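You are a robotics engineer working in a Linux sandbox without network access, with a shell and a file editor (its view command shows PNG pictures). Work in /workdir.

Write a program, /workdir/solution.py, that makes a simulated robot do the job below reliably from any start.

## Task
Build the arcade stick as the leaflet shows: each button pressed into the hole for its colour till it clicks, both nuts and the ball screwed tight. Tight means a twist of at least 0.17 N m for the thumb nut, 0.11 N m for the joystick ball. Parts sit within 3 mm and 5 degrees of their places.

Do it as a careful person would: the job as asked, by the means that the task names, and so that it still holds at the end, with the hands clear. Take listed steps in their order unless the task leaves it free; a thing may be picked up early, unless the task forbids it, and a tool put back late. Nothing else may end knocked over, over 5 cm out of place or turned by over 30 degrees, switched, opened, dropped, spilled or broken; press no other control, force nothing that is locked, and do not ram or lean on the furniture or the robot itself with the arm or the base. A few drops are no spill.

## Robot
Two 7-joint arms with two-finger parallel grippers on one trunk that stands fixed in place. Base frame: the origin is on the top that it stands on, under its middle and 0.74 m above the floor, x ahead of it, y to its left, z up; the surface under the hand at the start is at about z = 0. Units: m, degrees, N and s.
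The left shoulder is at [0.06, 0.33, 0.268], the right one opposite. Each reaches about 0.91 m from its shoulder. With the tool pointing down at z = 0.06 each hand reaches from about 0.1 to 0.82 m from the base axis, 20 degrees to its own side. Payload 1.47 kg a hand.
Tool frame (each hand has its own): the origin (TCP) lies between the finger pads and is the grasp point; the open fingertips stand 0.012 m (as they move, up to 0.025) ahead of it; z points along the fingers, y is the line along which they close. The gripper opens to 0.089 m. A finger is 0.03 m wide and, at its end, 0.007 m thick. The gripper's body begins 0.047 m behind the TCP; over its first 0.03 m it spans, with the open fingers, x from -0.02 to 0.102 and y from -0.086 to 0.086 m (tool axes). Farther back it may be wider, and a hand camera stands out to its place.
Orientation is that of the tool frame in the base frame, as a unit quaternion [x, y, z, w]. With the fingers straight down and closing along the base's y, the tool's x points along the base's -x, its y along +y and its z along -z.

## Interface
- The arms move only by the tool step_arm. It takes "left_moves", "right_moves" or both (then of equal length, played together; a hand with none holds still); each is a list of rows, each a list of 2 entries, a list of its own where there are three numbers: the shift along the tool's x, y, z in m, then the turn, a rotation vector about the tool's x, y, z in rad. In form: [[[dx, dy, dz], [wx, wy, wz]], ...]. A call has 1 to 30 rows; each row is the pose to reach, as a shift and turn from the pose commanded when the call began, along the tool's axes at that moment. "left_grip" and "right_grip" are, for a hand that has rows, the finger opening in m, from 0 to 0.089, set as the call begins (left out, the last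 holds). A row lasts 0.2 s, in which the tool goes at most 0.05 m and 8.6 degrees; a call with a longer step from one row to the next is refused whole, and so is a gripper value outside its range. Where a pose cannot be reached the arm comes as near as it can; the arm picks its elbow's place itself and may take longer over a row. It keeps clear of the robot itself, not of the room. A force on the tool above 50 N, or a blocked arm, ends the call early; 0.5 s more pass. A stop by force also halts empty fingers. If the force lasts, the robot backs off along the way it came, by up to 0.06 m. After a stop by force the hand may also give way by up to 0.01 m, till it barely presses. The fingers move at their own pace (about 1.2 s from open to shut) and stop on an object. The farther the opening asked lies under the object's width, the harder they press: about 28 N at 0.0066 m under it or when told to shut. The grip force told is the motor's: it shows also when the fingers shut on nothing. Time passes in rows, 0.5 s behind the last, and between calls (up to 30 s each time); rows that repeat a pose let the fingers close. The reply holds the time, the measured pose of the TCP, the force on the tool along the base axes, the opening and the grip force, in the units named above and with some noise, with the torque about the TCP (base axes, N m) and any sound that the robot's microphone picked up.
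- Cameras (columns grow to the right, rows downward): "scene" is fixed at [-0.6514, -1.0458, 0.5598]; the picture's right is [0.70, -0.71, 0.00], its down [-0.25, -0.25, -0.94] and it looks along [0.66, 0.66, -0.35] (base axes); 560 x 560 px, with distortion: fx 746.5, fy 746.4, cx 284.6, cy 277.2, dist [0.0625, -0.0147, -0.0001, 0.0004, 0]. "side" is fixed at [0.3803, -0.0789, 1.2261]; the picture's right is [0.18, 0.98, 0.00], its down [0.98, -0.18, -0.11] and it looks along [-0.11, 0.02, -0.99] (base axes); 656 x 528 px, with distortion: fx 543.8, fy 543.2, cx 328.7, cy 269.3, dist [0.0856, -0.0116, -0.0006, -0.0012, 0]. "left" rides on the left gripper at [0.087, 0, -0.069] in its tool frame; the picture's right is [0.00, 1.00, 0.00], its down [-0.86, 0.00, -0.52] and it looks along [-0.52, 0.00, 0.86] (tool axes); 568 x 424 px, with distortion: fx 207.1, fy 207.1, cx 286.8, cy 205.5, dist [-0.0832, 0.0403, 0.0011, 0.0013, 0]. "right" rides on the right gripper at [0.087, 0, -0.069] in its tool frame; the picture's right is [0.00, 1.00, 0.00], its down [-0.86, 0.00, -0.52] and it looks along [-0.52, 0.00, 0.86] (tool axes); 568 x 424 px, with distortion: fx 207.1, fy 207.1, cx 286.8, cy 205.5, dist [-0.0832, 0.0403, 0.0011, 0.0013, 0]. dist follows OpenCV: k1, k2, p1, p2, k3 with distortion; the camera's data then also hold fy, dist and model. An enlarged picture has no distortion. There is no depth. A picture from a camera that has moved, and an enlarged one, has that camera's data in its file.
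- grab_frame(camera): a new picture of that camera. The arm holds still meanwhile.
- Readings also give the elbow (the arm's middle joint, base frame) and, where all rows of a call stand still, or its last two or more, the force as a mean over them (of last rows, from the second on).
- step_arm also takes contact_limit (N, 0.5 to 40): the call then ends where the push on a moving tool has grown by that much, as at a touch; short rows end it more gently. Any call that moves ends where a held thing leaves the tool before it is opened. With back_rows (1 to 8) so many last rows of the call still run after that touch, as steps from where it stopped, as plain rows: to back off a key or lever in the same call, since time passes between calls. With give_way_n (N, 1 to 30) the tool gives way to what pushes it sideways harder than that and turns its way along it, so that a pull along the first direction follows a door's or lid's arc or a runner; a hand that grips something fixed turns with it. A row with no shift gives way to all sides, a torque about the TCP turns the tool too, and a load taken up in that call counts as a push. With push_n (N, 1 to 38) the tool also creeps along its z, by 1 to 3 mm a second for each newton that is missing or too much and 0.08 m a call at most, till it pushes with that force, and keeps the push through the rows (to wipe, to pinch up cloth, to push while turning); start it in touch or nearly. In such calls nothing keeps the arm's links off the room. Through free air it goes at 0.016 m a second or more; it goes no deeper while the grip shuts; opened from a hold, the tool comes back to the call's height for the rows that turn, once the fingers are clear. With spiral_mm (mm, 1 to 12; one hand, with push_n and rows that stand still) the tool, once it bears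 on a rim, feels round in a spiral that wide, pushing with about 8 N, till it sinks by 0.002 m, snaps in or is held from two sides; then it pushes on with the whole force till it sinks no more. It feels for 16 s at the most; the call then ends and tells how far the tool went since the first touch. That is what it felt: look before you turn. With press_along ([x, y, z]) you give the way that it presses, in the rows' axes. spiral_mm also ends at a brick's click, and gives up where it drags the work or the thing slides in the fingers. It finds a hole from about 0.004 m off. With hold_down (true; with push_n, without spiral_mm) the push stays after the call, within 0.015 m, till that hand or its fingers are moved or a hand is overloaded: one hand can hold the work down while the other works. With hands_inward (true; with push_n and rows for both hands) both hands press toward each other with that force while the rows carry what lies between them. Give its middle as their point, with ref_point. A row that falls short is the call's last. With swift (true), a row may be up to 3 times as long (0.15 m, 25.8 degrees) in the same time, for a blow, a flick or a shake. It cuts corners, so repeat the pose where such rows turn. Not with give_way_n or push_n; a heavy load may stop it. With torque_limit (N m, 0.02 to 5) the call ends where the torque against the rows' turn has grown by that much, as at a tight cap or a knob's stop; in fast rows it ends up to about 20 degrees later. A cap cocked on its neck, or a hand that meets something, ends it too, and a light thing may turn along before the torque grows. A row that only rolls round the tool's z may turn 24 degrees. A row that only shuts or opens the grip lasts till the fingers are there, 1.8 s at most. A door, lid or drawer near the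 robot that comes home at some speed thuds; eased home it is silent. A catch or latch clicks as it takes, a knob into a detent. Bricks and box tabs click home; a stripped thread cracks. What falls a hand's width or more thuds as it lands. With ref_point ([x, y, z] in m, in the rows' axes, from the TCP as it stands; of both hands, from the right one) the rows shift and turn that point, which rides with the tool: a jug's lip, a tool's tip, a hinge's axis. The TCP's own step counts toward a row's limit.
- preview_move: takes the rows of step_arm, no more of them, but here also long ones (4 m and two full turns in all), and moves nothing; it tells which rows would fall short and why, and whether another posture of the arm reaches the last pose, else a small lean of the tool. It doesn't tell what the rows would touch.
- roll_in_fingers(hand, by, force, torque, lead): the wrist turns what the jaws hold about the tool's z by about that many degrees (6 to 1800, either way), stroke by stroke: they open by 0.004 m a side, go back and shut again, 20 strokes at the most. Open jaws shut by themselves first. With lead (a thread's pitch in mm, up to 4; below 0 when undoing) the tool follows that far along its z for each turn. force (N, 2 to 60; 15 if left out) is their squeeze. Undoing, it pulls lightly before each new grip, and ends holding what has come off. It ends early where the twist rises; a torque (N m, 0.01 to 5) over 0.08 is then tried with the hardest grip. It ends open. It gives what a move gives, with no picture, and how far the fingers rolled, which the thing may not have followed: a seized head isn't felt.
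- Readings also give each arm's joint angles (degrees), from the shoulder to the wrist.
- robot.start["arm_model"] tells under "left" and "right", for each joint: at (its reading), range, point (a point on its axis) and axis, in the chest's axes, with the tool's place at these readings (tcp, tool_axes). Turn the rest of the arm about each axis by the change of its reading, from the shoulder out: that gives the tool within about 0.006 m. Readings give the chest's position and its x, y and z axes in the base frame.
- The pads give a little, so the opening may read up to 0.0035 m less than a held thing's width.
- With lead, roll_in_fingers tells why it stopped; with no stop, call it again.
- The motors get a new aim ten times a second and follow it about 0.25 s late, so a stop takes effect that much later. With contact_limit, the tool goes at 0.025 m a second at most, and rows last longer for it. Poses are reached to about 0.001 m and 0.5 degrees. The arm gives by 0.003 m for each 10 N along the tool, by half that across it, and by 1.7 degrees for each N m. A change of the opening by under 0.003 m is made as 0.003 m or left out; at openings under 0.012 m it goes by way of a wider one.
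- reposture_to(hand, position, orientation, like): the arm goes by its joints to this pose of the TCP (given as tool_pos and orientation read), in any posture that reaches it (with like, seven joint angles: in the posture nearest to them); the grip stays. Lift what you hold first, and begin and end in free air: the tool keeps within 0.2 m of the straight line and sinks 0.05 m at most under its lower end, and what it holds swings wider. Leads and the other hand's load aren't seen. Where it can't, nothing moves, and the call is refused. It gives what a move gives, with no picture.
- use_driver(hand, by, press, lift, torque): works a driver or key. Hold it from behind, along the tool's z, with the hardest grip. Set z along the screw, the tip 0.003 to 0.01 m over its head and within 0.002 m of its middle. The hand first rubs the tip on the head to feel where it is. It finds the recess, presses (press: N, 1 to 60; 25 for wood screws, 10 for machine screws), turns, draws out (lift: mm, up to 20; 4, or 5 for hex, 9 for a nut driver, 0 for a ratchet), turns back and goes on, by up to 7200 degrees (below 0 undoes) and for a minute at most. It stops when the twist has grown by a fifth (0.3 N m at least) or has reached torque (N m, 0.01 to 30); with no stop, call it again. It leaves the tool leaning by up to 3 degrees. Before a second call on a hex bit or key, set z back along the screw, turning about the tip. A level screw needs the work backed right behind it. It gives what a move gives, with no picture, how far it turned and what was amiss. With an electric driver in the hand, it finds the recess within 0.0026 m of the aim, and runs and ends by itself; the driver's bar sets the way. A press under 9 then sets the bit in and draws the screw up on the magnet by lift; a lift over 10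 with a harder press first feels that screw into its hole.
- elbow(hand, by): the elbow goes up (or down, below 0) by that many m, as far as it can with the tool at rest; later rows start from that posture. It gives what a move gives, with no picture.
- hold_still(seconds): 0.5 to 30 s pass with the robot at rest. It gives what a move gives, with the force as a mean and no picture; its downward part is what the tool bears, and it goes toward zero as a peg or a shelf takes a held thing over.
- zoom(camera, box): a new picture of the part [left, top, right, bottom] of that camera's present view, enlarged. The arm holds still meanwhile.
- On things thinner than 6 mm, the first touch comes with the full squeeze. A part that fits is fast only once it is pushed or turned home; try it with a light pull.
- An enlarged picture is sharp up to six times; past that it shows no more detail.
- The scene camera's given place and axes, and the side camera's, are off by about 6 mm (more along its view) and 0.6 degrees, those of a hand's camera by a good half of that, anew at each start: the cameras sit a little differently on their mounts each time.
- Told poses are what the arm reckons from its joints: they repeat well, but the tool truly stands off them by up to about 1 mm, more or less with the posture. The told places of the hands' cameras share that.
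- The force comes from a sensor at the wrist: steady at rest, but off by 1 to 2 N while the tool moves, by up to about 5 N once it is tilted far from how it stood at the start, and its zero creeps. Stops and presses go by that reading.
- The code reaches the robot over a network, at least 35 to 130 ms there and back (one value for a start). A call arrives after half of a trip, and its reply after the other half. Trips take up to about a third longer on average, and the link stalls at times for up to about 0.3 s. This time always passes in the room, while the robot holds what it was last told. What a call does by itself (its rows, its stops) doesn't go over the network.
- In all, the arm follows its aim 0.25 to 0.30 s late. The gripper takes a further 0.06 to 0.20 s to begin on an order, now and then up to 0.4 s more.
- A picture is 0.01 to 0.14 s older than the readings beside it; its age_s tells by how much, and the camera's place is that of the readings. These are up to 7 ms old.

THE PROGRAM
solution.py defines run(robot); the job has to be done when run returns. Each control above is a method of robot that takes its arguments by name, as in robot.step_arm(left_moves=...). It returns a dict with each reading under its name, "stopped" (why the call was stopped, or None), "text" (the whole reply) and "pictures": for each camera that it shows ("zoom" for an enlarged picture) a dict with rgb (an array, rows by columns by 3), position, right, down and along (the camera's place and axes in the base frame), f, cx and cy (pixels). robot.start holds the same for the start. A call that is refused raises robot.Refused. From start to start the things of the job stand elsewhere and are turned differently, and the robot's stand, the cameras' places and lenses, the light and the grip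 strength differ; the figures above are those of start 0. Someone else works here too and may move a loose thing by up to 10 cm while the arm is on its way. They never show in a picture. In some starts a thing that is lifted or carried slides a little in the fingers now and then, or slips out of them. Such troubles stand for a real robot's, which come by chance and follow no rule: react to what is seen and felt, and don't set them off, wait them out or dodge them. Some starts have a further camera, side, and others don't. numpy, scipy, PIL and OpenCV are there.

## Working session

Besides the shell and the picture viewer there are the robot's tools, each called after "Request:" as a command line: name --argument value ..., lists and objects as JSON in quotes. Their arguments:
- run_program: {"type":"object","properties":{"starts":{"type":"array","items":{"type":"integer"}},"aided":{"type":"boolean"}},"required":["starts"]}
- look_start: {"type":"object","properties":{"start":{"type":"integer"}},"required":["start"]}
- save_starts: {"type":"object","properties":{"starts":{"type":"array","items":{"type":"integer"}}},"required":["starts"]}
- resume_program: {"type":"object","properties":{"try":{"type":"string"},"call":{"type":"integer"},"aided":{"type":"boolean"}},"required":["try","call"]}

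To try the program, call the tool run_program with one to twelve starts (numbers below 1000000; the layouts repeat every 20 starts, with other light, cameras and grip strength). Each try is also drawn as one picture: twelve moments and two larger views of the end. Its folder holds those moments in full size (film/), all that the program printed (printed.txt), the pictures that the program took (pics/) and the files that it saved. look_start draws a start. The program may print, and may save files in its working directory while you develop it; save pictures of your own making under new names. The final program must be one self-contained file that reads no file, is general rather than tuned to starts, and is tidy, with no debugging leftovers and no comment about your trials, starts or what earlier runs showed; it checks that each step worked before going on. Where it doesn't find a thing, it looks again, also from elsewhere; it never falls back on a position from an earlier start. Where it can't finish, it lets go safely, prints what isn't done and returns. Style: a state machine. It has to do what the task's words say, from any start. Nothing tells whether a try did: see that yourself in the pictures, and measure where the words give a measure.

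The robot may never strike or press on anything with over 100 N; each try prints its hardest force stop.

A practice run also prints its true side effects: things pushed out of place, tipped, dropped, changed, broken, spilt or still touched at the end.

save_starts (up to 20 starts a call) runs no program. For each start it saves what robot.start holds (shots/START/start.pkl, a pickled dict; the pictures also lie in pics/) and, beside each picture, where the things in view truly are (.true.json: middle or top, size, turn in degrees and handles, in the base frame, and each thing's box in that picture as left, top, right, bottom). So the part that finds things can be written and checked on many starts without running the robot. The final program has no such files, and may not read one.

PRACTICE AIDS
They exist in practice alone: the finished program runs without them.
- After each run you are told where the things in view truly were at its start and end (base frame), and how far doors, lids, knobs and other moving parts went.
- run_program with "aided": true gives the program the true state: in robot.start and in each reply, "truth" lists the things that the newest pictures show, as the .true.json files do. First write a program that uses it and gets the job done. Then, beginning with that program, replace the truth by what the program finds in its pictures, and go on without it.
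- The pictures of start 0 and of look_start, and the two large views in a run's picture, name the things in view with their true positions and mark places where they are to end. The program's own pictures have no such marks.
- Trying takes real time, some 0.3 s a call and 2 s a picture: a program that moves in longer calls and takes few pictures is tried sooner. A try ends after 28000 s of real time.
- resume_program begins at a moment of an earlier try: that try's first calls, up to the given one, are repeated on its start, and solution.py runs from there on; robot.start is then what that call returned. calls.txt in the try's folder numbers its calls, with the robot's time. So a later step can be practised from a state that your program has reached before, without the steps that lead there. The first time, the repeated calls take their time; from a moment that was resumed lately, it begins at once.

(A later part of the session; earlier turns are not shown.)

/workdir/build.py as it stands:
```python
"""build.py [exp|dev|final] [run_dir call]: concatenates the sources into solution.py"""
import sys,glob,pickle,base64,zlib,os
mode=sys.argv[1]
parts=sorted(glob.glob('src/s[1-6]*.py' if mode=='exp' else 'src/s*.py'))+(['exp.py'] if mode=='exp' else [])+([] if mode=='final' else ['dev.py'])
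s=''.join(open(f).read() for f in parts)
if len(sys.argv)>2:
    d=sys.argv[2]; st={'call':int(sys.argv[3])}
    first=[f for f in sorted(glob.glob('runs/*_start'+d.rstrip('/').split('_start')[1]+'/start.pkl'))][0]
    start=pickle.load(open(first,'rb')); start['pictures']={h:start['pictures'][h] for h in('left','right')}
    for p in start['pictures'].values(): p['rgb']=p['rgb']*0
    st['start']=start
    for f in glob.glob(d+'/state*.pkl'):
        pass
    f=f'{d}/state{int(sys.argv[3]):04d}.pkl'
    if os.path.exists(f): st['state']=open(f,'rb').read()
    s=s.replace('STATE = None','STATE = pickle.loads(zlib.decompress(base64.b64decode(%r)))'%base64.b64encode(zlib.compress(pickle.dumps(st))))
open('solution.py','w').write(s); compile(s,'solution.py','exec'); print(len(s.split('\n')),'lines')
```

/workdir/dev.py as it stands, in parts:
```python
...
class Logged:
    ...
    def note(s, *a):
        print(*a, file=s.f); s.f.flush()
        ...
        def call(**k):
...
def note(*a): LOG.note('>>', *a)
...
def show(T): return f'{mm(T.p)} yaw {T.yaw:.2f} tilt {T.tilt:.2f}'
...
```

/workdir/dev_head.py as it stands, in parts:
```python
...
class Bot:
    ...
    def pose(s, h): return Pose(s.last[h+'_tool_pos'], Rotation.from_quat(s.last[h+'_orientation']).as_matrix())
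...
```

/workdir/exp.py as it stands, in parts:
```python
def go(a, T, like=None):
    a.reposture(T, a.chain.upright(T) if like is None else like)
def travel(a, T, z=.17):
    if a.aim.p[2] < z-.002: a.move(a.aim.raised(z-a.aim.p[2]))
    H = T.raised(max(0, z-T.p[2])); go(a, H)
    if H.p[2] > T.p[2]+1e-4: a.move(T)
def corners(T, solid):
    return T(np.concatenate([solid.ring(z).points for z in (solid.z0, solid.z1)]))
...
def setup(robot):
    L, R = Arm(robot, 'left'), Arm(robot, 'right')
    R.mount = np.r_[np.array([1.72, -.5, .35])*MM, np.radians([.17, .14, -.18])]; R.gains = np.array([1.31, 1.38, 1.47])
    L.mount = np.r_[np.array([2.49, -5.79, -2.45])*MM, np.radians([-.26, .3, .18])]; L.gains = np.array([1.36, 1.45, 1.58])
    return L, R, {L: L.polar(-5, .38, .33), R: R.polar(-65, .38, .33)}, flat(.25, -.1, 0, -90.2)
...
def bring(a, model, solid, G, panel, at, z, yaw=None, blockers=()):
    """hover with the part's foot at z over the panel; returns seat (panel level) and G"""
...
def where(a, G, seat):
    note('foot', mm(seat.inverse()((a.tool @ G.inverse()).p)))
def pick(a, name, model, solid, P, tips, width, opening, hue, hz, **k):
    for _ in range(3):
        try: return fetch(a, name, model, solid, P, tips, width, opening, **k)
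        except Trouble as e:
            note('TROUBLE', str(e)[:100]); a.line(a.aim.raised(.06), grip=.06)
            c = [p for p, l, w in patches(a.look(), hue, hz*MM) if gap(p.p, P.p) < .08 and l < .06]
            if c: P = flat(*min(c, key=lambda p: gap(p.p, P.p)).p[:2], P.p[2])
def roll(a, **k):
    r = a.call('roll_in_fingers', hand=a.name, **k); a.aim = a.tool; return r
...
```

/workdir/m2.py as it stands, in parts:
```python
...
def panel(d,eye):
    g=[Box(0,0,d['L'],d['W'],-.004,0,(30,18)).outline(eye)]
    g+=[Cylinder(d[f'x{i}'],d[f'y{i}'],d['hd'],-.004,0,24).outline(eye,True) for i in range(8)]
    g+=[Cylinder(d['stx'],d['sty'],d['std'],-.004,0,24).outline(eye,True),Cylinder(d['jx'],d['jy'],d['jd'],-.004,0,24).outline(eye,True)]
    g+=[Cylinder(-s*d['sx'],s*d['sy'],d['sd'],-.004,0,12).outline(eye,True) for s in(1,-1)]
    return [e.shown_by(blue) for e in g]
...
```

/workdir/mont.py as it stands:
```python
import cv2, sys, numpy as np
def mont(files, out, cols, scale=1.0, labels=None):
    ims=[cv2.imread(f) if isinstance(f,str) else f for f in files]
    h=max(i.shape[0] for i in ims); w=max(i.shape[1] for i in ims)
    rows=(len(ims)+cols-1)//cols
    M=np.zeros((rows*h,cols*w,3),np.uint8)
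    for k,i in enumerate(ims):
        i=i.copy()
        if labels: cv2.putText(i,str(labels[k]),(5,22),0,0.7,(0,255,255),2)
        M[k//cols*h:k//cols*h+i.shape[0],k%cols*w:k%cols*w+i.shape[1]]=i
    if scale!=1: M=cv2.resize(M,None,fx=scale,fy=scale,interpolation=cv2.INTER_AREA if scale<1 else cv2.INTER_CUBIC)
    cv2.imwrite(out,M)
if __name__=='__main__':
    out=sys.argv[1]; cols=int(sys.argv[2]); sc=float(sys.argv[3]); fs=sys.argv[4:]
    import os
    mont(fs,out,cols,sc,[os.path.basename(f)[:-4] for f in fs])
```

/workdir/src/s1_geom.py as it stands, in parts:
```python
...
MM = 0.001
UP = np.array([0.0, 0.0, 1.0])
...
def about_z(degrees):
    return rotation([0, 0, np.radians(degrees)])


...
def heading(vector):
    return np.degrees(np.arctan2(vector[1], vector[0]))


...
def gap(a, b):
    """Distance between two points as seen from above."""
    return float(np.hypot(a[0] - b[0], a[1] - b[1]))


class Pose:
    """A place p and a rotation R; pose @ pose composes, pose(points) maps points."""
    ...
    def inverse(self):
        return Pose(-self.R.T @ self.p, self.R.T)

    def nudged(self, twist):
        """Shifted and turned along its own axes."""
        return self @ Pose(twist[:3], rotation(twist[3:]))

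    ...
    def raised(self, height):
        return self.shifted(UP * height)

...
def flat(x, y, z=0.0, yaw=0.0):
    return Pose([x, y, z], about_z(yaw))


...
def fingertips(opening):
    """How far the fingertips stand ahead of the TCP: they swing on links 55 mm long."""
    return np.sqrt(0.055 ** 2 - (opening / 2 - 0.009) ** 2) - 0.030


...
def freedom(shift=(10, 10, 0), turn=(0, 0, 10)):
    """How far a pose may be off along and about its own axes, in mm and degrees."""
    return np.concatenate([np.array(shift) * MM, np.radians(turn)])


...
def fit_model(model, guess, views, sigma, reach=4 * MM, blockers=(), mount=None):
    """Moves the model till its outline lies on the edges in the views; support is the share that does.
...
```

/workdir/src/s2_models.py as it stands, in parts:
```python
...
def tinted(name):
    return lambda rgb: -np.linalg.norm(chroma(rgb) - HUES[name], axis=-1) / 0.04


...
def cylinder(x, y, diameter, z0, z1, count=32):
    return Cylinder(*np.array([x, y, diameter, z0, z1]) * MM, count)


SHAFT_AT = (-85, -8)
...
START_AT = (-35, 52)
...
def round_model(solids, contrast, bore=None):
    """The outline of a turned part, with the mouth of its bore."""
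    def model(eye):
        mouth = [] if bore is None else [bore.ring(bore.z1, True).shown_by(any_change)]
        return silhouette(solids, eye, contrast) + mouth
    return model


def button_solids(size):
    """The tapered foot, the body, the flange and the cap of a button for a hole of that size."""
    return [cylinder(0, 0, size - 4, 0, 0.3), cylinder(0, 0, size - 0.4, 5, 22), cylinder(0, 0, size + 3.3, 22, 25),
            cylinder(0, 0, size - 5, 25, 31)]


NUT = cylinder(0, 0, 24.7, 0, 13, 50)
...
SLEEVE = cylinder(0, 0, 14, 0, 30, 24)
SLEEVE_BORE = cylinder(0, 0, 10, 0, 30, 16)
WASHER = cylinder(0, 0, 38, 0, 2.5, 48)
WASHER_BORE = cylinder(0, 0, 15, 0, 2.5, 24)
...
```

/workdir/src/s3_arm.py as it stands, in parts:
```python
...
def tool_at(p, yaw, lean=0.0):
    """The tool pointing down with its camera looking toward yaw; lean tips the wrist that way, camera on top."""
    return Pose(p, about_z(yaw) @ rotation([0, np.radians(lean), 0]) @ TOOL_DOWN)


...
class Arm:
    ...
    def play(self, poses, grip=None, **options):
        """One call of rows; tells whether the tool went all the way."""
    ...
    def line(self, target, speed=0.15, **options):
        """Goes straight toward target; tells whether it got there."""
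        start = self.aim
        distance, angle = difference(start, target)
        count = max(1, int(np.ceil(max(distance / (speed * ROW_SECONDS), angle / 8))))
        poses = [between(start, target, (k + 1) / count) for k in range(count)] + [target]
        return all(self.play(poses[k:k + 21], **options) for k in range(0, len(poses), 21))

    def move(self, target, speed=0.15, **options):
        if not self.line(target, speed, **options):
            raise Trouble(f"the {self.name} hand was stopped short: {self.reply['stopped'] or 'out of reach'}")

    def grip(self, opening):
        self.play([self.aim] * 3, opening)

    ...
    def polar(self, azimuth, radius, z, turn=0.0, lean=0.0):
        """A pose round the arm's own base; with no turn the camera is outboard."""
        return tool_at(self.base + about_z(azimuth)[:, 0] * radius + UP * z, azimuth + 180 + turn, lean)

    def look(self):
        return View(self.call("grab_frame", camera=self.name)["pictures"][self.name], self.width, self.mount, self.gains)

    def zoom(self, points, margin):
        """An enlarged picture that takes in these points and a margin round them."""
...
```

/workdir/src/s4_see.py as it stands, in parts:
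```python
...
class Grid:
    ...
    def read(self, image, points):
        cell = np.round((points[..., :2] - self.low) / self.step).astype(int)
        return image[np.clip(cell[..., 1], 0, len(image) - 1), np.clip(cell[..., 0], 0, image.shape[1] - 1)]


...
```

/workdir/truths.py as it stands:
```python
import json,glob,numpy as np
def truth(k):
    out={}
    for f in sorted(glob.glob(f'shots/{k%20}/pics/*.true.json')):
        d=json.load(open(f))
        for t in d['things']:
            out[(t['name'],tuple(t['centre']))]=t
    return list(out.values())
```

View /workdir/my/a.png

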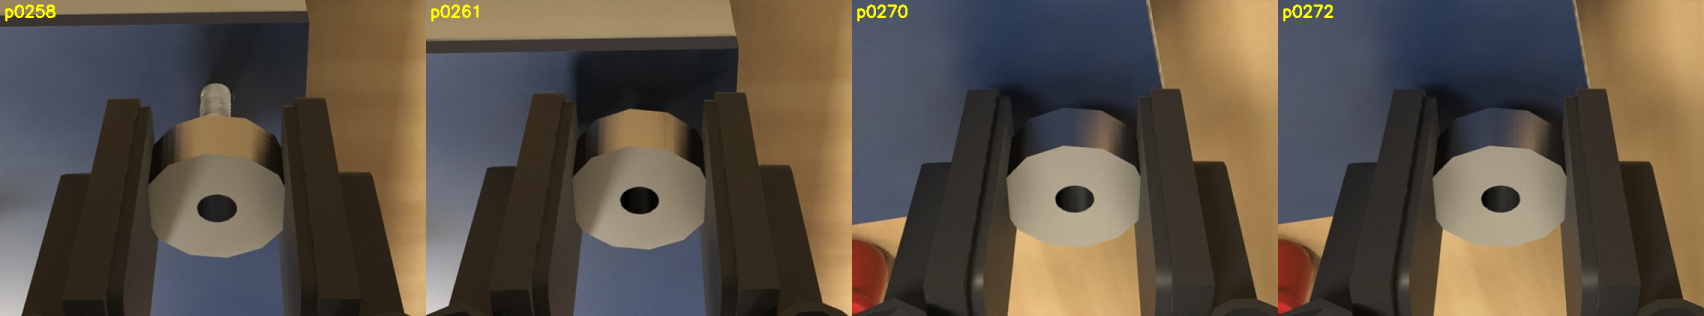

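```bash
cd /workdir
cat > exp1.py <<'E'
def run(robot):
    L, R, park, case = setup(robot); panel = flat(.2495, -.1003, .05, -90.1)
    a = L; G = tool_at(UP*(2*MM+fingertips(.024)), 0)
    a.grip(.034); H = a.tool @ G.inverse(); f = fit_model(nut_model, H, [a.zoom(corners(H, NUT), 10*MM)], freedom((3, 3, 2), (0, 0, 0))); note('nut', show(f.pose), f.support)
    seat = flat(*f.pose.p[:2], .05, heading(f.pose.p-a.base)+180)
    a.move(flat(*f.pose.p, seat.yaw) @ G)
    for k in range(3):
        r = roll(a, by=1800, torque=.25, lead=1); where(a, G, seat)
        f = fit_model(nut_model, a.tool @ G.inverse(), [a.zoom(corners(seat, NUT), 15*MM)], freedom((3, 3, 2), (0, 0, 0))); note('nut', show(f.pose), f.support)
        if 'twist' in r['text'] or 'tight' in r['text']: break
    a.grip(.04); a.move(a.aim.raised(.04)); a.zoom(corners(seat, NUT), 15*MM); travel(a, park[a])
    a = R
    def button(P, hue, size, at):
        S = button_solids(size); model = round_model(S, tinted(hue)); solid = cylinder(0, 0, size+3.4, 0, 31)
        G = pick(a, 'button', model, solid, P, 25.7, size-6, 45, hue, 25)
        seat, G = bring(a, model, solid, G, panel, at, .004, yaw=180)
        a.move(seat.raised(.002) @ G); a.line(seat.raised(-.024) @ G, contact_limit=4); where(a, G, seat); a.zoom(corners(seat, solid), 15*MM)
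        for n in (10, 18, 26, 36):
            a.play([a.aim]*3, push_n=n); where(a, G, seat)
        a.zoom(corners(seat, solid), 15*MM); a.grip(.03); a.move(a.aim.raised(.04)); a.zoom(corners(seat, solid), 15*MM)
    def sleeve():
        model = round_model([SLEEVE], tinted('red'), SLEEVE_BORE)
        G = pick(a, 'sleeve', model, SLEEVE, flat(.502, -.367), 15, 13, 40, 'red', 20)
        seat, G = bring(a, model, SLEEVE, G, panel, SHAFT_AT, .04)
        a.line(seat.raised(-.008) @ G, contact_limit=4); where(a, G, seat); a.zoom(corners(seat, SLEEVE), 25*MM)
        if (a.tool @ G.inverse()).p[2] > seat.p[2]+.01: a.play([a.aim]*3, push_n=8, spiral_mm=2); where(a, G, seat); a.line(seat.raised(-.008) @ G, contact_limit=4); where(a, G, seat)
        a.grip(.03); a.move(a.aim.raised(.05)); a.zoom(corners(seat, SLEEVE), 25*MM)
    def washer():
        model = round_model([WASHER], tinted('red'), WASHER_BORE)
        G = pick(a, 'washer', model, WASHER, flat(.404, -.475, .018), -1, 37, 55, 'red', 20)
        seat, G = bring(a, model, WASHER, G, panel, SHAFT_AT, .04)
        a.line(seat.raised(-.002) @ G, contact_limit=4); where(a, G, seat); a.zoom(corners(seat, WASHER), 25*MM)
        if (a.tool @ G.inverse()).p[2] > seat.p[2]+.01: a.play([a.aim]*3, push_n=8, spiral_mm=2); where(a, G, seat); a.line(seat.raised(-.002) @ G, contact_limit=4); where(a, G, seat)
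        a.grip(.045); a.move(a.aim.raised(.06)); a.zoom(corners(seat, WASHER), 25*MM)
    def ball():
        solid = cylinder(0, 0, 35, 0, 34)
        G = pick(a, 'ball', ball_model, solid, flat(.088, -.142), 8, 34, 55, 'red', 17)
        seat, G = bring(a, ball_model, solid, G, panel, SHAFT_AT, .04, yaw=heading(panel(np.array([*SHAFT_AT, 0])*MM)-a.base)+180+100)
        a.line(seat.raised(.02) @ G, contact_limit=4); where(a, G, seat); a.zoom(corners(seat.raised(.03), solid), 15*MM)
        a.play([a.aim]*3, push_n=6, spiral_mm=2); where(a, G, seat)
        for k in range(2):
            T = a.aim; a.play([T.nudged([0, 0, 0, 0, 0, np.radians(d)]) for d in (20, 40, 60, 80, 100, 100)], push_n=4); where(a, G, seat)
        a.line(a.aim.raised(.004), contact_limit=3); where(a, G, seat)
    for job in (lambda: button(flat(.445, -.131), 'orange', 30, (61, 20)), lambda: button(flat(.4, -.071), 'red', 24, START_AT), lambda: button(flat(.274, -.311), 'grey', 30, (23, 20)), sleeve, washer, ball):
        try: job()
        except Exception as e: note('FAILED', repr(e)[:200])
E
cat exph.py exp1.py > exp.py; python3 build.py exp runs/018_start25 272
```

```text
1019 lines
```

Request:
resume_program --try "018_start25" --call 272

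```text
start 25: the program ran to its end; ended at 680 s after 173 calls; force stops 0; side effects: ak ball is still touched; picture: runs/019_start25/film.png
truly, at the start (base frame, m): circuit board middle [0.448, 0.173, 0.018], turned 166.0 degrees; joystick unit middle [0.407, 0.025, 0.039], turned 130.0 degrees; button panel middle [0.226, 0.211, 0.026], turned -100.0 degrees; shaft sleeve middle [0.502, -0.367, 0.015], turned -168.0 degrees; dust washer middle [0.404, -0.475, 0.019], turned -90.0 degrees; thumb nut middle [0.156, -0.484, 0.007], turned 28.0 degrees; thumb nut middle [0.484, -0.001, 0.007], turned -60.0 degrees; orange arcade button middle [0.445, -0.131, 0.015], turned 175.0 degrees; teal arcade button middle [0.375, -0.195, 0.015], turned -122.0 degrees; white arcade button middle [0.274, -0.311, 0.015], turned 132.0 degrees; purple arcade button middle [0.234, -0.59, 0.015], turned 36.0 degrees; teal arcade button middle [0.13, -0.239, 0.015], turned 89.0 degrees; purple arcade button middle [0.469, -0.296, 0.015], turned 174.0 degrees; orange arcade button middle [0.19, -0.375, 0.015], turned 162.0 degrees; white arcade button middle [-0.009, -0.427, 0.015], turned 128.0 degrees; start button middle [0.4, -0.071, 0.015], turned 77.0 degrees
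truly, at the end (base frame, m): circuit board middle [0.251, -0.14, 0.018], turned -90.0 degrees; joystick unit middle [0.243, -0.016, 0.047], turned 0.0 degrees; button panel middle [0.251, -0.1, 0.048], turned -90.0 degrees; shaft sleeve middle [0.243, -0.016, 0.06], turned -92.0 degrees; dust washer middle [0.243, -0.015, 0.051], turned -11.0 degrees; thumb nut middle [0.156, -0.484, 0.007], turned 28.0 degrees; thumb nut middle [0.313, 0.022, 0.057], turned 49.0 degrees; orange arcade button middle [0.271, -0.161, 0.045], turned 147.0 degrees; teal arcade button middle [0.375, -0.195, 0.015], turned -122.0 degrees; white arcade button middle [0.271, -0.123, 0.045], turned 127.0 degrees; purple arcade button middle [0.234, -0.59, 0.015], turned 36.0 degrees; teal arcade button middle [0.13, -0.239, 0.015], turned 89.0 degrees; purple arcade button middle [0.469, -0.296, 0.015], turned 174.0 degrees; orange arcade button middle [0.19, -0.375, 0.015], turned 162.0 degrees; white arcade button middle [-0.009, -0.427, 0.015], turned 128.0 degrees; start button middle [0.303, -0.065, 0.046], turned 40.0 degrees
```

```bash
cd /workdir && cut -c1-330 runs/019_start25/log.txt | grep -v '^ \|grab_frame\|zoom\|step .  p\|repo '
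```

```text
#273 337s step l {'left_grip': 0.034} p 311.1,22.3,80.9 q 36,1,15,142,-2,37,-139 F 0.2,-0.2,-0.1 T 0.04,0.03,0.00 w 33.9/0 
>> nut [311.4   22.06  55.53] yaw -11.02 tilt 0.92 1.0
#276 405s roll l {'by': 1800, 'torque': 0.25, 'lead': 1} p 310.6,22.5,79.6 q 26,1,25,143,-1,36,-150 F 0.2,-0.2,-0.2 T 0.04,0.05,-0.01 w 35.1/0 fingers rolled: 1050.0 strokes: 7
>> foot [0.92 0.26 2.68]
>> nut [311.27  22.26  52.79] yaw -22.01 tilt 0.23 1.0
#278 472s roll l {'by': 1800, 'torque': 0.25, 'lead': 1} p 311.0,23.4,75.1 q 25,2,26,143,-2,35,-57 F 0.2,-0.6,-0.3 T 0.10,0.04,-0.01 w 35.1/0 fingers rolled: 862.0 strokes: 7 stopped: the twist at the wrist rose to the torque asked for
>> foot [ 1.44 -0.77 -1.82]
>> nut [311.36  22.99  49.47] yaw 70.62 tilt 0.57 1.0
#280 474s step l {'left_grip': 0.04} p 311.0,23.4,75.1 q 25,2,26,143,-2,35,-57 F 0.2,-0.5,-0.2 T 0.09,0.03,0.00 w 40.0/0 
#285 480s step r {'right_grip': 0.045} p 220.1,-674.5,330.0 q -66,-19,1,119,0,80,-0 F 0.1,0.1,-0.5 T -0.04,0.02,0.00 w 45.2/0 
>> button [ 445.32 -133.02   -1.98] yaw -152.67 tilt 0.00 0.92 35
>> button [ 444.96 -133.08   -1.7 ] yaw -152.67 tilt 0.00 0.76 34
#292 487s step r {'contact_limit': 8} p 445.1,-132.8,49.0 q 27,11,0,137,0,32,-0 F 0.4,-0.2,-0.1 T 0.02,0.07,0.01 w 45.2/0 
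#293 489s step r {'right_grip': 0.0} p 445.2,-132.7,49.4 q 27,11,0,137,-0,32,-0 F 1.2,0.2,1.6 T 0.04,0.05,0.01 w 24.4/28 
>> held [ 1.42  0.28 -0.79] [-0.12 -5.92 -0.01] 0.79 23
>> panel [ 249.69 -100.32   50.18] yaw -90.02 tilt 0.00 0.81 221
>> held [0.8  0.06 0.76] [-0.08 -1.91 -0.  ] 0.93 25
>> panel [ 249.38 -100.72   50.46] yaw -89.98 tilt 0.00 0.81 238
#304 498s step r {'contact_limit': 4} p 264.0,-161.5,92.6 q 39,-33,4,173,-5,35,47 F 0.4,0.2,-0.7 T -0.05,0.03,-0.01 w 24.4/28 stopped in row 1 (right hand): TOUCH
>> foot [ 0.85  0.13 -8.27]
#306 500s step r {'push_n': 10} p 266.0,-161.3,80.7 q 38,-30,5,173,-6,31,48 F -2.8,0.2,0.9 T -0.03,0.15,0.00 w 24.4/28 
>> foot [ -1.35   0.03 -20.15]
#307 501s step r {'push_n': 18} p 266.6,-160.6,79.9 q 38,-29,4,173,-6,31,47 F -7.4,-6.2,18.6 T -0.18,0.50,0.00 w 24.4/28 
>> foot [ -1.65  -0.57 -20.98]
#308 502s step r {'push_n': 26} p 266.8,-160.5,79.7 q 38,-29,4,173,-6,31,47 F -10.1,-8.9,25.8 T -0.28,0.58,-0.06 w 24.4/28 
>> foot [ -1.65  -0.67 -21.19]
#309 503s step r {'push_n': 36} p 267.0,-160.5,79.4 q 38,-28,4,173,-6,31,47 F -12.7,-13.4,34.9 T -0.28,0.71,-0.08 w 24.4/28 
>> foot [ -1.75  -0.77 -21.5 ]
#311 506s step r {'right_grip': 0.03} p 266.9,-160.7,79.9 q 38,-29,4,173,-5,31,47 F 0.2,0.1,-0.6 T -0.03,0.02,0.01 w 29.9/0 
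>> FAILED Trouble('the right hand was stopped short: out of reach')
#313 509s step r {'right_grip': 0.045} p 267.3,-160.9,107.6 q 39,-36,4,171,-5,38,46 F 0.1,-0.3,-1.0 T 0.03,-0.01,0.01 w 45.2/0 
>> button [400.21 -72.7   -2.03] yaw -142.71 tilt 0.00 0.87 33
>> button [400.25 -72.91  -2.32] yaw -142.71 tilt 0.00 0.77 37
#321 517s step r {'contact_limit': 8} p 399.9,-72.6,48.1 q 36,10,1,138,-0,31,0 F 0.0,-0.2,-0.8 T 0.03,0.00,0.00 w 45.2/0 
#322 519s step r {'right_grip': 0.0} p 400.7,-72.3,49.8 q 36,10,1,138,-0,31,0 F 0.2,-0.5,2.9 T 0.10,0.02,0.01 w 18.3/28 
>> held [ 2.15  0.48 -1.33] [-0.23 -5.13 -0.01] 0.9 26
>> panel [ 250.24 -101.     50.43] yaw -89.91 tilt 0.00 0.65 172
>> held [-0.31 -0.28  1.07] [-0.02 -1.66 -0.  ] 0.96 26
>> panel [ 250.2  -100.91   50.36] yaw -89.97 tilt 0.00 0.76 164
#333 528s step r {'contact_limit': 4} p 297.4,-65.3,94.3 q 46,-11,4,155,-9,32,57 F 0.4,-0.2,-0.7 T 0.01,0.04,0.00 w 18.3/28 stopped in row 1 (right hand): TOUCH
>> foot [ 0.5  -0.28 -6.9 ]
#335 530s step r {'push_n': 10} p 298.7,-65.6,81.3 q 46,-8,4,155,-9,29,58 F -2.2,0.3,-0.2 T -0.01,0.09,0.00 w 18.3/28 
>> foot [ -0.7    0.02 -19.91]
#336 531s step r {'push_n': 18} p 299.1,-65.6,79.7 q 46,-8,4,155,-9,29,57 F -10.7,-7.1,19.5 T -0.10,0.38,-0.03 w 18.3/28 heard: snap
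>> foot [ -0.9    0.02 -21.52]
#337 532s step r {'push_n': 26} p 299.2,-65.5,79.7 q 46,-8,4,155,-9,29,57 F -12.7,-9.0,26.1 T -0.20,0.38,-0.04 w 18.3/28 
>> foot [ -1.    -0.08 -21.52]
#338 533s step r {'push_n': 36} p 299.2,-65.5,79.7 q 45,-8,4,155,-9,29,57 F -15.1,-13.3,35.9 T -0.29,0.43,-0.03 w 18.3/28 
>> foot [ -1.1    0.02 -21.51]
#340 535s step r {'right_grip': 0.03} p 299.2,-65.6,79.7 q 45,-8,4,155,-9,29,57 F 0.2,-0.1,-0.4 T 0.01,0.02,-0.01 w 29.9/0 
>> FAILED Trouble('the right hand was stopped short: out of reach')
#342 538s step r {'right_grip': 0.045} p 301.2,-65.8,106.1 q 46,-12,4,154,-8,35,56 F 0.4,0.1,-1.1 T -0.02,0.04,-0.01 w 45.2/0 
>> button [ 274.15 -311.72   -1.82] yaw -174.93 tilt 0.00 1.0 38
>> button [ 273.82 -311.98   -1.81] yaw -174.93 tilt 0.00 0.8 36
#350 546s step r {'contact_limit': 8} p 273.9,-311.7,48.6 q 5,-32,0,180,0,32,-0 F 0.2,-0.1,-0.6 T -0.01,0.02,0.00 w 45.2/0 
#351 548s step r {'right_grip': 0.0} p 274.1,-311.4,49.5 q 5,-32,0,180,0,32,-0 F 1.1,-0.1,1.6 T 0.03,0.02,0.00 w 24.4/28 
>> held [ 1.64  0.25 -1.27] [-0.11 -5.21 -0.  ] 0.79 23
>> panel [ 250.15 -100.51   50.26] yaw -89.99 tilt 0.00 0.68 175
>> held [0.59 0.05 0.19] [-0.02 -1.29 -0.  ] 0.34 10
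>> panel [ 250.23 -100.83   50.21] yaw -89.94 tilt 0.00 0.64 181
#362 557s step r {'contact_limit': 4} p 266.3,-123.3,94.6 q 44,-25,4,166,-6,34,52 F 0.0,0.0,-0.5 T -0.01,0.00,-0.01 w 24.4/28 stopped in row 1 (right hand): TOUCH
>> foot [ 0.38  0.11 -7.18]
#364 559s step r {'push_n': 10} p 267.6,-123.6,82.1 q 43,-22,4,167,-6,31,53 F -1.9,0.3,-0.7 T 0.00,0.09,-0.01 w 24.4/28 
>> foot [ -0.71   0.41 -19.69]
#365 560s step r {'push_n': 18} p 268.3,-123.2,79.6 q 43,-21,4,167,-6,30,52 F -9.4,-7.6,19.1 T -0.08,0.35,-0.03 w 24.4/28 
>> foot [ -1.1   -0.09 -22.21]
#366 561s step r {'push_n': 26} p 268.3,-123.2,79.5 q 43,-21,4,167,-6,30,52 F -10.9,-9.9,24.8 T -0.10,0.42,-0.04 w 24.4/27 
>> foot [ -1.1   -0.2  -22.31]
#367 562s step r {'push_n': 36} p 268.4,-123.2,79.5 q 43,-21,4,167,-6,30,52 F -13.0,-13.7,33.5 T -0.12,0.50,-0.07 w 24.4/28 
>> foot [ -1.1   -0.2  -22.32]
#369 565s step r {'right_grip': 0.03} p 268.3,-123.4,79.7 q 43,-21,4,167,-6,30,52 F 0.8,-0.5,-0.4 T 0.04,0.10,0.01 w 29.9/0 
>> FAILED Trouble('the right hand was stopped short: out of reach')
#371 567s step r {'right_grip': 0.04} p 269.3,-123.4,107.6 q 44,-27,4,165,-5,37,51 F 0.3,-0.2,-0.5 T 0.01,0.02,-0.01 w 40.0/0 
>> sleeve [ 501.81 -369.42   -0.43] yaw 175.22 tilt 0.00 1.0 60
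>> sleeve [ 502.1  -368.76   -0.04] yaw 175.22 tilt 0.00 0.88 53
#379 577s step r {'contact_limit': 8} p 502.2,-368.9,39.3 q -4,14,-1,134,0,31,-0 F 0.2,-0.3,-0.5 T 0.03,0.01,-0.01 w 40.0/0 
#380 579s step r {'right_grip': 0.0} p 502.0,-368.7,40.3 q -4,14,-1,134,0,31,-0 F 0.2,-0.3,-0.5 T 0.02,0.02,-0.01 w 13.6/28 
>> held [ 0.63  0.3  -1.25] [ 0.08  0.95 -0.  ] 0.76 39
>> panel [ 250.88 -100.86   50.68] yaw -89.90 tilt 0.00 0.69 157
>> held [ 0.24 -0.    0.61] [-0.06 -0.09 -0.  ] 0.94 48
>> panel [ 250.88 -101.46   50.5 ] yaw -89.88 tilt 0.00 0.7 166
#390 590s step r {'contact_limit': 4} p 243.2,-15.1,85.4 q 57,-5,3,149,0,37,-0 F 0.1,-0.3,-0.2 T 0.02,0.04,0.01 w 13.6/27 stopped in row 3 (right hand): TOUCH
>> foot [ 0.17 -0.01 -5.66]
#392 591s step r {'right_grip': 0.03} p 243.2,-15.0,85.4 q 57,-5,3,149,0,37,-0 F 0.0,0.0,-0.7 T -0.01,0.01,0.01 w 29.6/0 
#395 594s step r {'right_grip': 0.055} p 243.1,-14.8,136.0 q 56,-12,3,146,1,47,-1 F -0.1,-0.1,-1.3 T 0.00,-0.02,0.00 w 54.8/0 
>> washer [ 403.04 -476.51   18.39] yaw 157.15 tilt 0.00 1.0 74
>> washer [ 403.08 -476.72   18.74] yaw 157.15 tilt 0.00 0.86 64
#403 603s step r {'contact_limit': 8} p 403.2,-476.9,42.1 q -21,4,-2,149,0,28,-1 F -0.1,-0.4,-0.8 T 0.05,-0.01,0.00 w 54.8/0 
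#404 604s step r {'right_grip': 0.0} p 403.2,-476.9,42.1 q -21,4,-2,149,0,28,-1 F -0.4,-0.6,-1.1 T 0.07,-0.05,0.00 w 35.1/27 
>> held [ 0.39  0.39 -0.41] [ 0.33  0.08 -0.  ] 0.92 57
>> panel [ 250.85 -101.19   50.47] yaw -89.80 tilt 0.00 0.68 110
>> held [ 0.39  0.23 -0.16] [ 0.27 -0.48  0.  ] 0.89 55
>> panel [ 251.18 -101.42   50.39] yaw -89.81 tilt 0.00 0.66 120
#414 614s step r {'contact_limit': 4} p 242.8,-16.0,98.1 q 57,-8,3,149,1,38,-2 F 0.7,-0.2,-1.1 T 0.03,0.11,-0.01 w 35.1/28 stopped in row 2 (right hand): TOUCH
>> foot [ 0.39  0.12 23.96]
#416 632s step r {'push_n': 8, 'spiral_mm': 2} p 244.6,-15.0,75.1 q 55,-4,5,150,1,33,1 F -0.9,2.3,3.5 T 0.00,-0.03,0.03 w 35.1/28 the right tool went since the first touch: [0.0017, 0.0004, 0.0001]
>> foot [-1.44  1.2   0.96]
#417 633s step r {'contact_limit': 4} p 244.3,-15.7,74.9 q 55,-4,5,150,1,34,0 F -0.5,-0.7,0.7 T -0.08,-0.01,-0.03 w 35.1/28 stopped in row 2 (right hand): TOUCH
>> foot [-0.62  1.31  0.77]
#418 635s step r {'right_grip': 0.045} p 244.4,-15.5,75.0 q 55,-4,5,150,1,33,0 F 0.0,-0.1,-0.8 T 0.00,-0.02,0.00 w 45.2/0 
#421 638s step r {'right_grip': 0.055} p 244.4,-15.7,134.8 q 54,-12,5,147,2,45,-0 F 0.3,-0.2,-0.8 T 0.02,0.04,-0.01 w 55.1/0 
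>> ball [  88.37 -147.27   -1.69] yaw -98.50 tilt 0.00 0.96 46
>> ball [  87.63 -148.31   -1.89] yaw -98.50 tilt 0.00 0.98 47
#429 646s step r {'contact_limit': 8} p 88.2,-148.6,30.2 q 125,-68,-77,180,-77,68,44 F -0.2,0.0,-0.8 T -0.01,-0.02,0.00 w 55.1/0 
#430 648s step r {'right_grip': 0.0} p 88.2,-148.6,30.3 q 125,-68,-77,180,-77,68,44 F -0.2,-0.4,-0.4 T 0.02,-0.05,-0.01 w 33.9/28 
>> held [-0.94  0.61  1.47] [-0.09 -0.26 -0.  ] 0.86 38
>> panel [ 251.11 -100.58   50.36] yaw -89.95 tilt 0.00 0.71 217
>> held [-1.01 -0.11 -0.36] [ 0.02 -0.28  0.  ] 0.81 35
>> panel [ 251.07 -100.56   50.28] yaw -89.87 tilt 0.00 0.66 257
#440 659s step r {'contact_limit': 4} p 244.8,-16.4,112.0 q 58,-10,1,148,1,41,-101 F -0.2,-0.5,0.2 T 0.09,-0.01,-0.01 w 33.6/27 stopped in row 1 (right hand): TOUCH
>> foot [-0.08  0.55 30.42]
#442 676s step r {'push_n': 6, 'spiral_mm': 2} p 245.5,-16.2,111.9 q 57,-9,2,148,1,41,-102 F -1.5,1.0,2.9 T 0.01,0.16,0.02 w 33.6/28 the right tool went since the first touch: [0.0006, 0.0001, -0.0001]
>> foot [ 0.5   1.03 30.33]
#443 678s step r {'push_n': 4} p 243.1,-17.4,112.1 q 47,-10,12,148,4,41,-4 F -7.1,0.1,3.2 T 0.02,0.27,0.04 w 33.6/28 
>> foot [ 1.26  0.21 30.5 ]
#444 679s step r {'push_n': 4} p 243.3,-13.9,111.8 q 36,-10,23,148,7,41,94 F -8.4,6.3,2.7 T -0.01,0.20,0.02 w 33.6/28 
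>> foot [ 1.11  0.72 30.19]
#445 680s step r {'contact_limit': 3} p 243.2,-14.9,111.6 q 36,-10,23,148,7,41,94 F 0.2,-0.7,-1.2 T -0.06,-0.04,-0.02 w 33.6/28 stopped in row 2 (right hand): TOUCH
>> foot [ 1.42 -0.19 29.99]
```

```bash
cd /workdir && d=runs/019_start25; grep -c . $d/log.txt; ls $d | tr '\n' ' ' | sed 's/\.png//g'; python3 mont.py my/a.png 4 0.75 $d/p0279.png $d/p0282.png $d/p0291.png $d/p0295.png $d/p0302.png $d/p0305.png $d/p0310.png $d/p0339.png $d/p0360.png $d/p0368.png $d/p0378.png $d/p0389.png $d/p0394.png $d/p0402.png $d/p0413.png $d/p0420.png $d/p0428.png $d/p0432.png $d/p0439.png $d/p0441.png
```

```text
241
calls.txt film film log.txt p0274 p0277 p0279 p0282 p0288 p0289 p0291 p0295 p0299 p0301 p0302 p0305 p0310 p0317 p0318 p0320 p0324 p0328 p0330 p0331 p0334 p0339 p0346 p0347 p0349 p0353 p0357 p0359 p0360 p0363 p0368 p0375 p0376 p0378 p0382 p0386 p0388 p0389 p0391 p0394 p0399 p0400 p0402 p0406 p0410 p0412 p0413 p0415 p0420 p0425 p0426 p0428 p0432 p0436 p0438 p0439 p0441 pics pics.pkl printed.txt solution.py 
```

View /workdir/my/a.png

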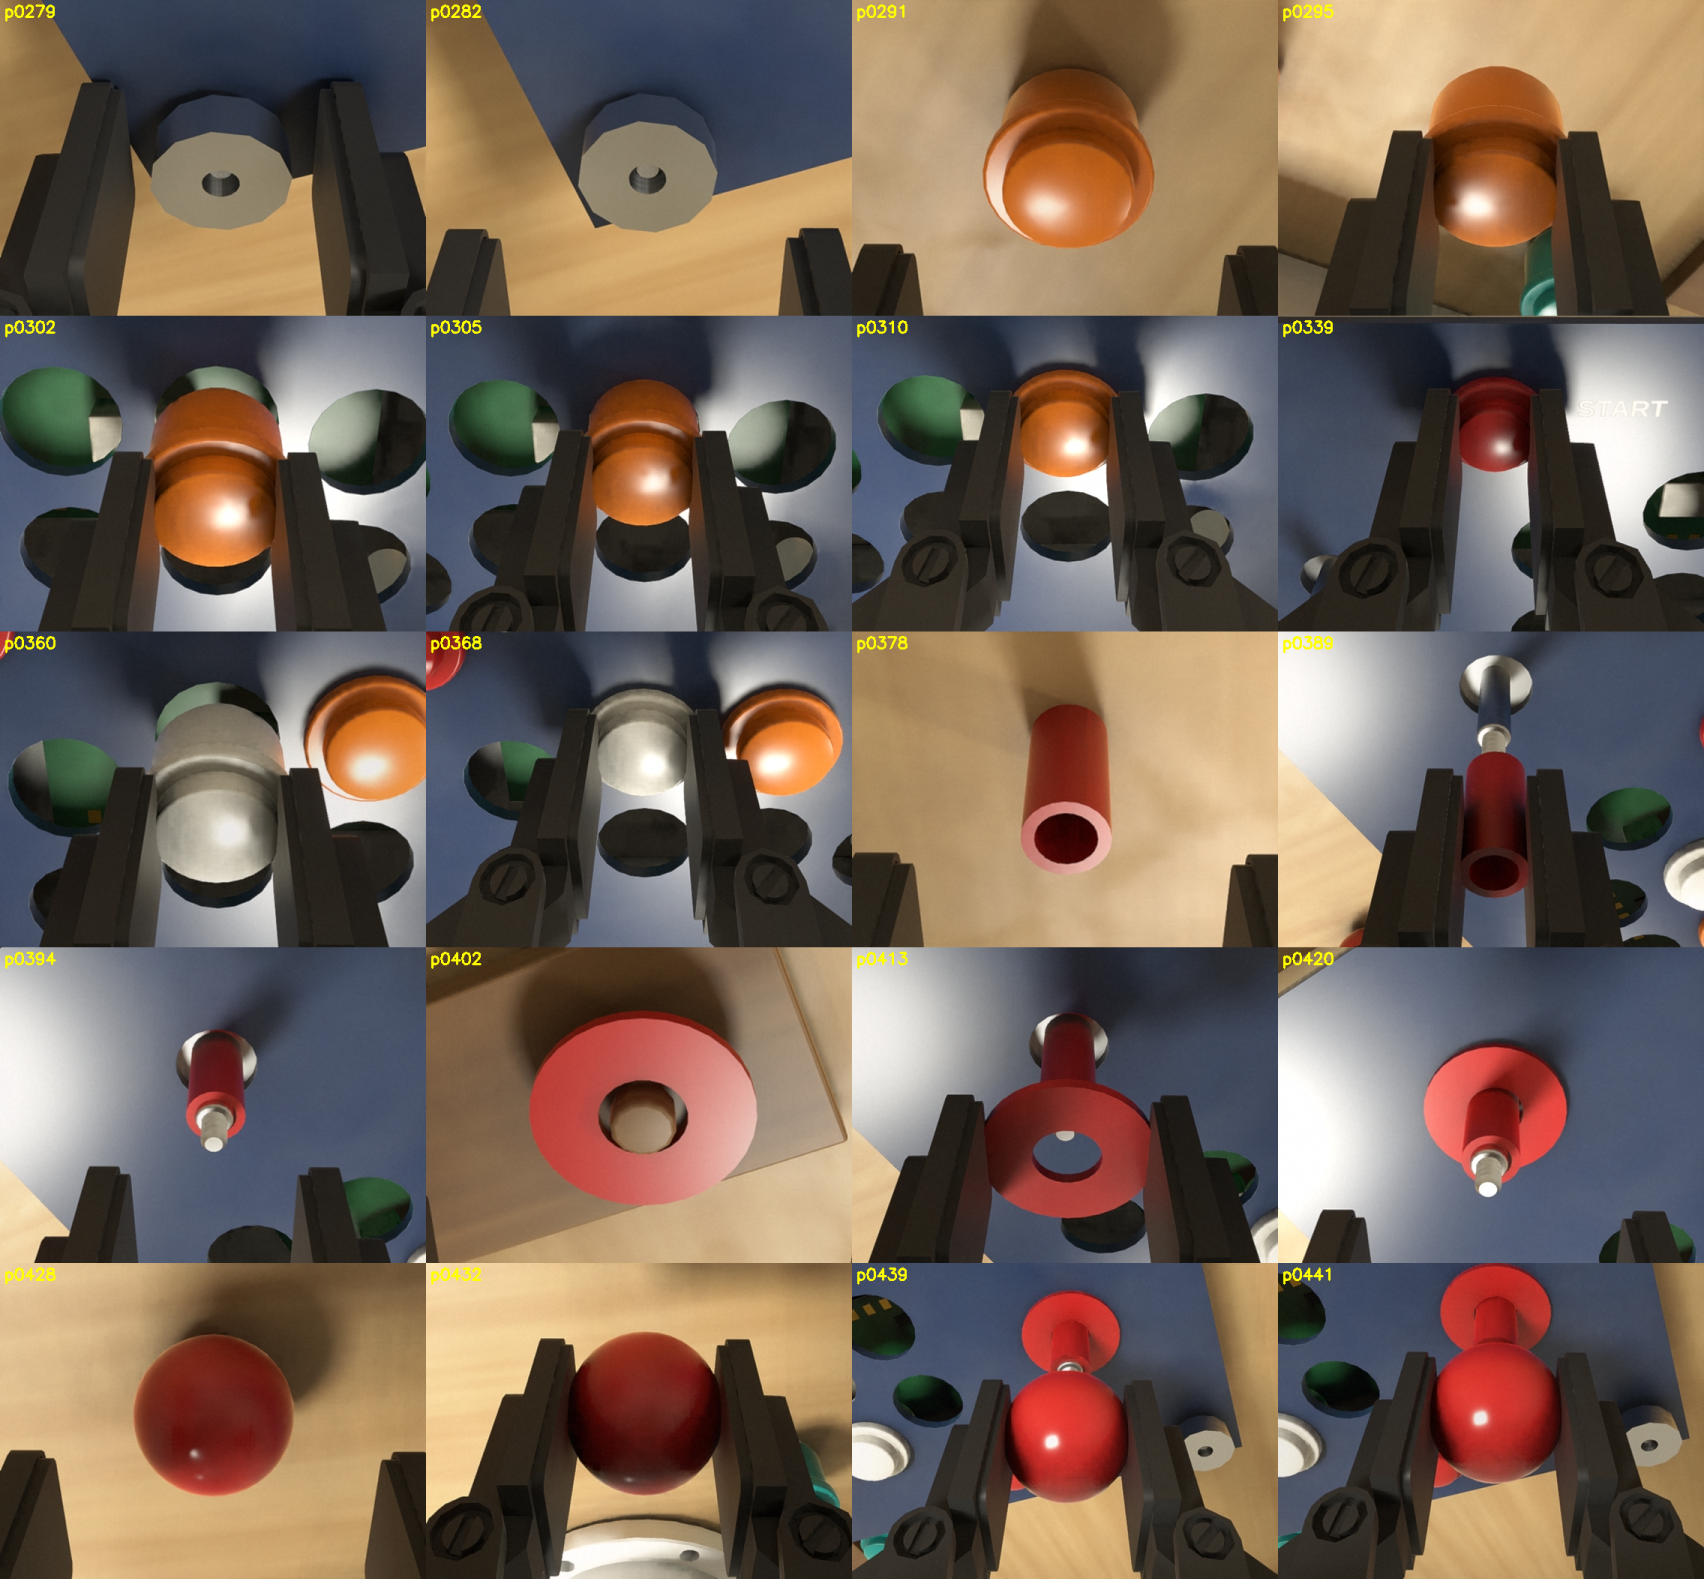

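```bash
cd /workdir && grep -n heard runs/0*/log.txt | cut -c1-60,150-260
cat > exp1.py <<'E'
def run(robot):
    L, R, park, case = setup(robot)
    for a in (R, L):
        a.move(Pose(a.polar(heading(a.aim.p-a.base), min(0.38, gap(a.aim.p, a.base)), 0.33).p, a.aim.R))
    go(L, park[L]); a = R
    for p, yaw in (((.234, -.59), -60), ((.4, -.071), 60), ((.088, -.142), 150), ((.274, -.311), 0)):
        p = np.array([*p, .015]); d = about_z(yaw)[:, 0]
        for dist, z, lean in ((.13, .075, -15), (.0, .11, 20)):
            try: travel(a, tool_at(p*[1, 1, 0]-d*dist+UP*z, yaw, lean)); a.zoom(p, 25*MM)
            except Trouble as e: note(e)
    for az in (0, 25):
        travel(a, a.polar(az, .36, .33, 0, 22)); a.look()
E
cat > t1.py <<'E'
exec(open('off.py').read())
E
echo
```

```text
runs/019_start25/log.txt:89:#336 531s step r {'push_n': 18} heard: snap
```

```bash
cd /workdir && cat > exp1.py <<'E'
def run(robot):
    L, R, park, case = setup(robot)
    for a in (R, L):
        a.move(Pose(a.polar(heading(a.aim.p-a.base), min(0.38, gap(a.aim.p, a.base)), 0.33).p, a.aim.R))
    go(L, park[L]); a = R
    for p, yaw, z in (((.234, -.59), 180, .05), ((.4, -.071), 90, .07), ((.088, -.142), 180, .11), ((.445, -.131), 100, .07)):
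        p = np.array([*p, .015]); d = about_z(yaw)[:, 0]
        for dist, z in ((.15, z), (.0, .12), (-.05, .13)):
            try: travel(a, tool_at(p*[1, 1, 0]-d*dist+UP*z, yaw, -12 if dist > 0 else 0)); a.zoom(p, 25*MM)
            except Trouble as e: note(e)
E
cat exph.py exp1.py > exp.py; python3 build.py exp
```

```text
983 lines
```

Request:
run_program --starts '[25]'

```text
start 25: the program ran to its end; ended at 65 s after 50 calls; force stops 0; side effects: none; picture: runs/020_start25/film.png
truly, at the start (base frame, m): circuit board middle [0.448, 0.173, 0.018], turned 166.0 degrees; joystick unit middle [0.407, 0.025, 0.039], turned 130.0 degrees; button panel middle [0.226, 0.211, 0.026], turned -100.0 degrees; shaft sleeve middle [0.502, -0.367, 0.015], turned -168.0 degrees; dust washer middle [0.404, -0.475, 0.019], turned -90.0 degrees; thumb nut middle [0.156, -0.484, 0.007], turned 28.0 degrees; thumb nut middle [0.484, -0.001, 0.007], turned -60.0 degrees; orange arcade button middle [0.445, -0.131, 0.015], turned 175.0 degrees; teal arcade button middle [0.375, -0.195, 0.015], turned -122.0 degrees; white arcade button middle [0.274, -0.311, 0.015], turned 132.0 degrees; purple arcade button middle [0.234, -0.59, 0.015], turned 36.0 degrees; teal arcade button middle [0.13, -0.239, 0.015], turned 89.0 degrees; purple arcade button middle [0.469, -0.296, 0.015], turned 174.0 degrees; orange arcade button middle [0.19, -0.375, 0.015], turned 162.0 degrees; white arcade button middle [-0.009, -0.427, 0.015], turned 128.0 degrees; start button middle [0.4, -0.071, 0.015], turned 77.0 degrees
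truly, at the end (base frame, m): circuit board middle [0.448, 0.173, 0.018], turned 166.0 degrees; joystick unit middle [0.407, 0.025, 0.039], turned 130.0 degrees; button panel middle [0.226, 0.211, 0.026], turned -100.0 degrees; shaft sleeve middle [0.502, -0.367, 0.015], turned -168.0 degrees; dust washer middle [0.404, -0.475, 0.019], turned -90.0 degrees; thumb nut middle [0.156, -0.484, 0.007], turned 28.0 degrees; thumb nut middle [0.484, -0.001, 0.007], turned -60.0 degrees; orange arcade button middle [0.445, -0.131, 0.015], turned 175.0 degrees; teal arcade button middle [0.375, -0.195, 0.015], turned -122.0 degrees; white arcade button middle [0.274, -0.311, 0.015], turned 132.0 degrees; purple arcade button middle [0.234, -0.59, 0.015], turned 36.0 degrees; teal arcade button middle [0.13, -0.239, 0.015], turned 89.0 degrees; purple arcade button middle [0.469, -0.296, 0.015], turned 174.0 degrees; orange arcade button middle [0.19, -0.375, 0.015], turned 162.0 degrees; white arcade button middle [-0.009, -0.427, 0.015], turned 128.0 degrees; start button middle [0.4, -0.071, 0.015], turned 77.0 degrees
```

```bash
cd /workdir && grep '>>' runs/020_start25/log.txt | cut -c1-200; python3 mont.py my/a.png 3 0.9 runs/020_start25/p0*.png
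```

```text
(no output)
```

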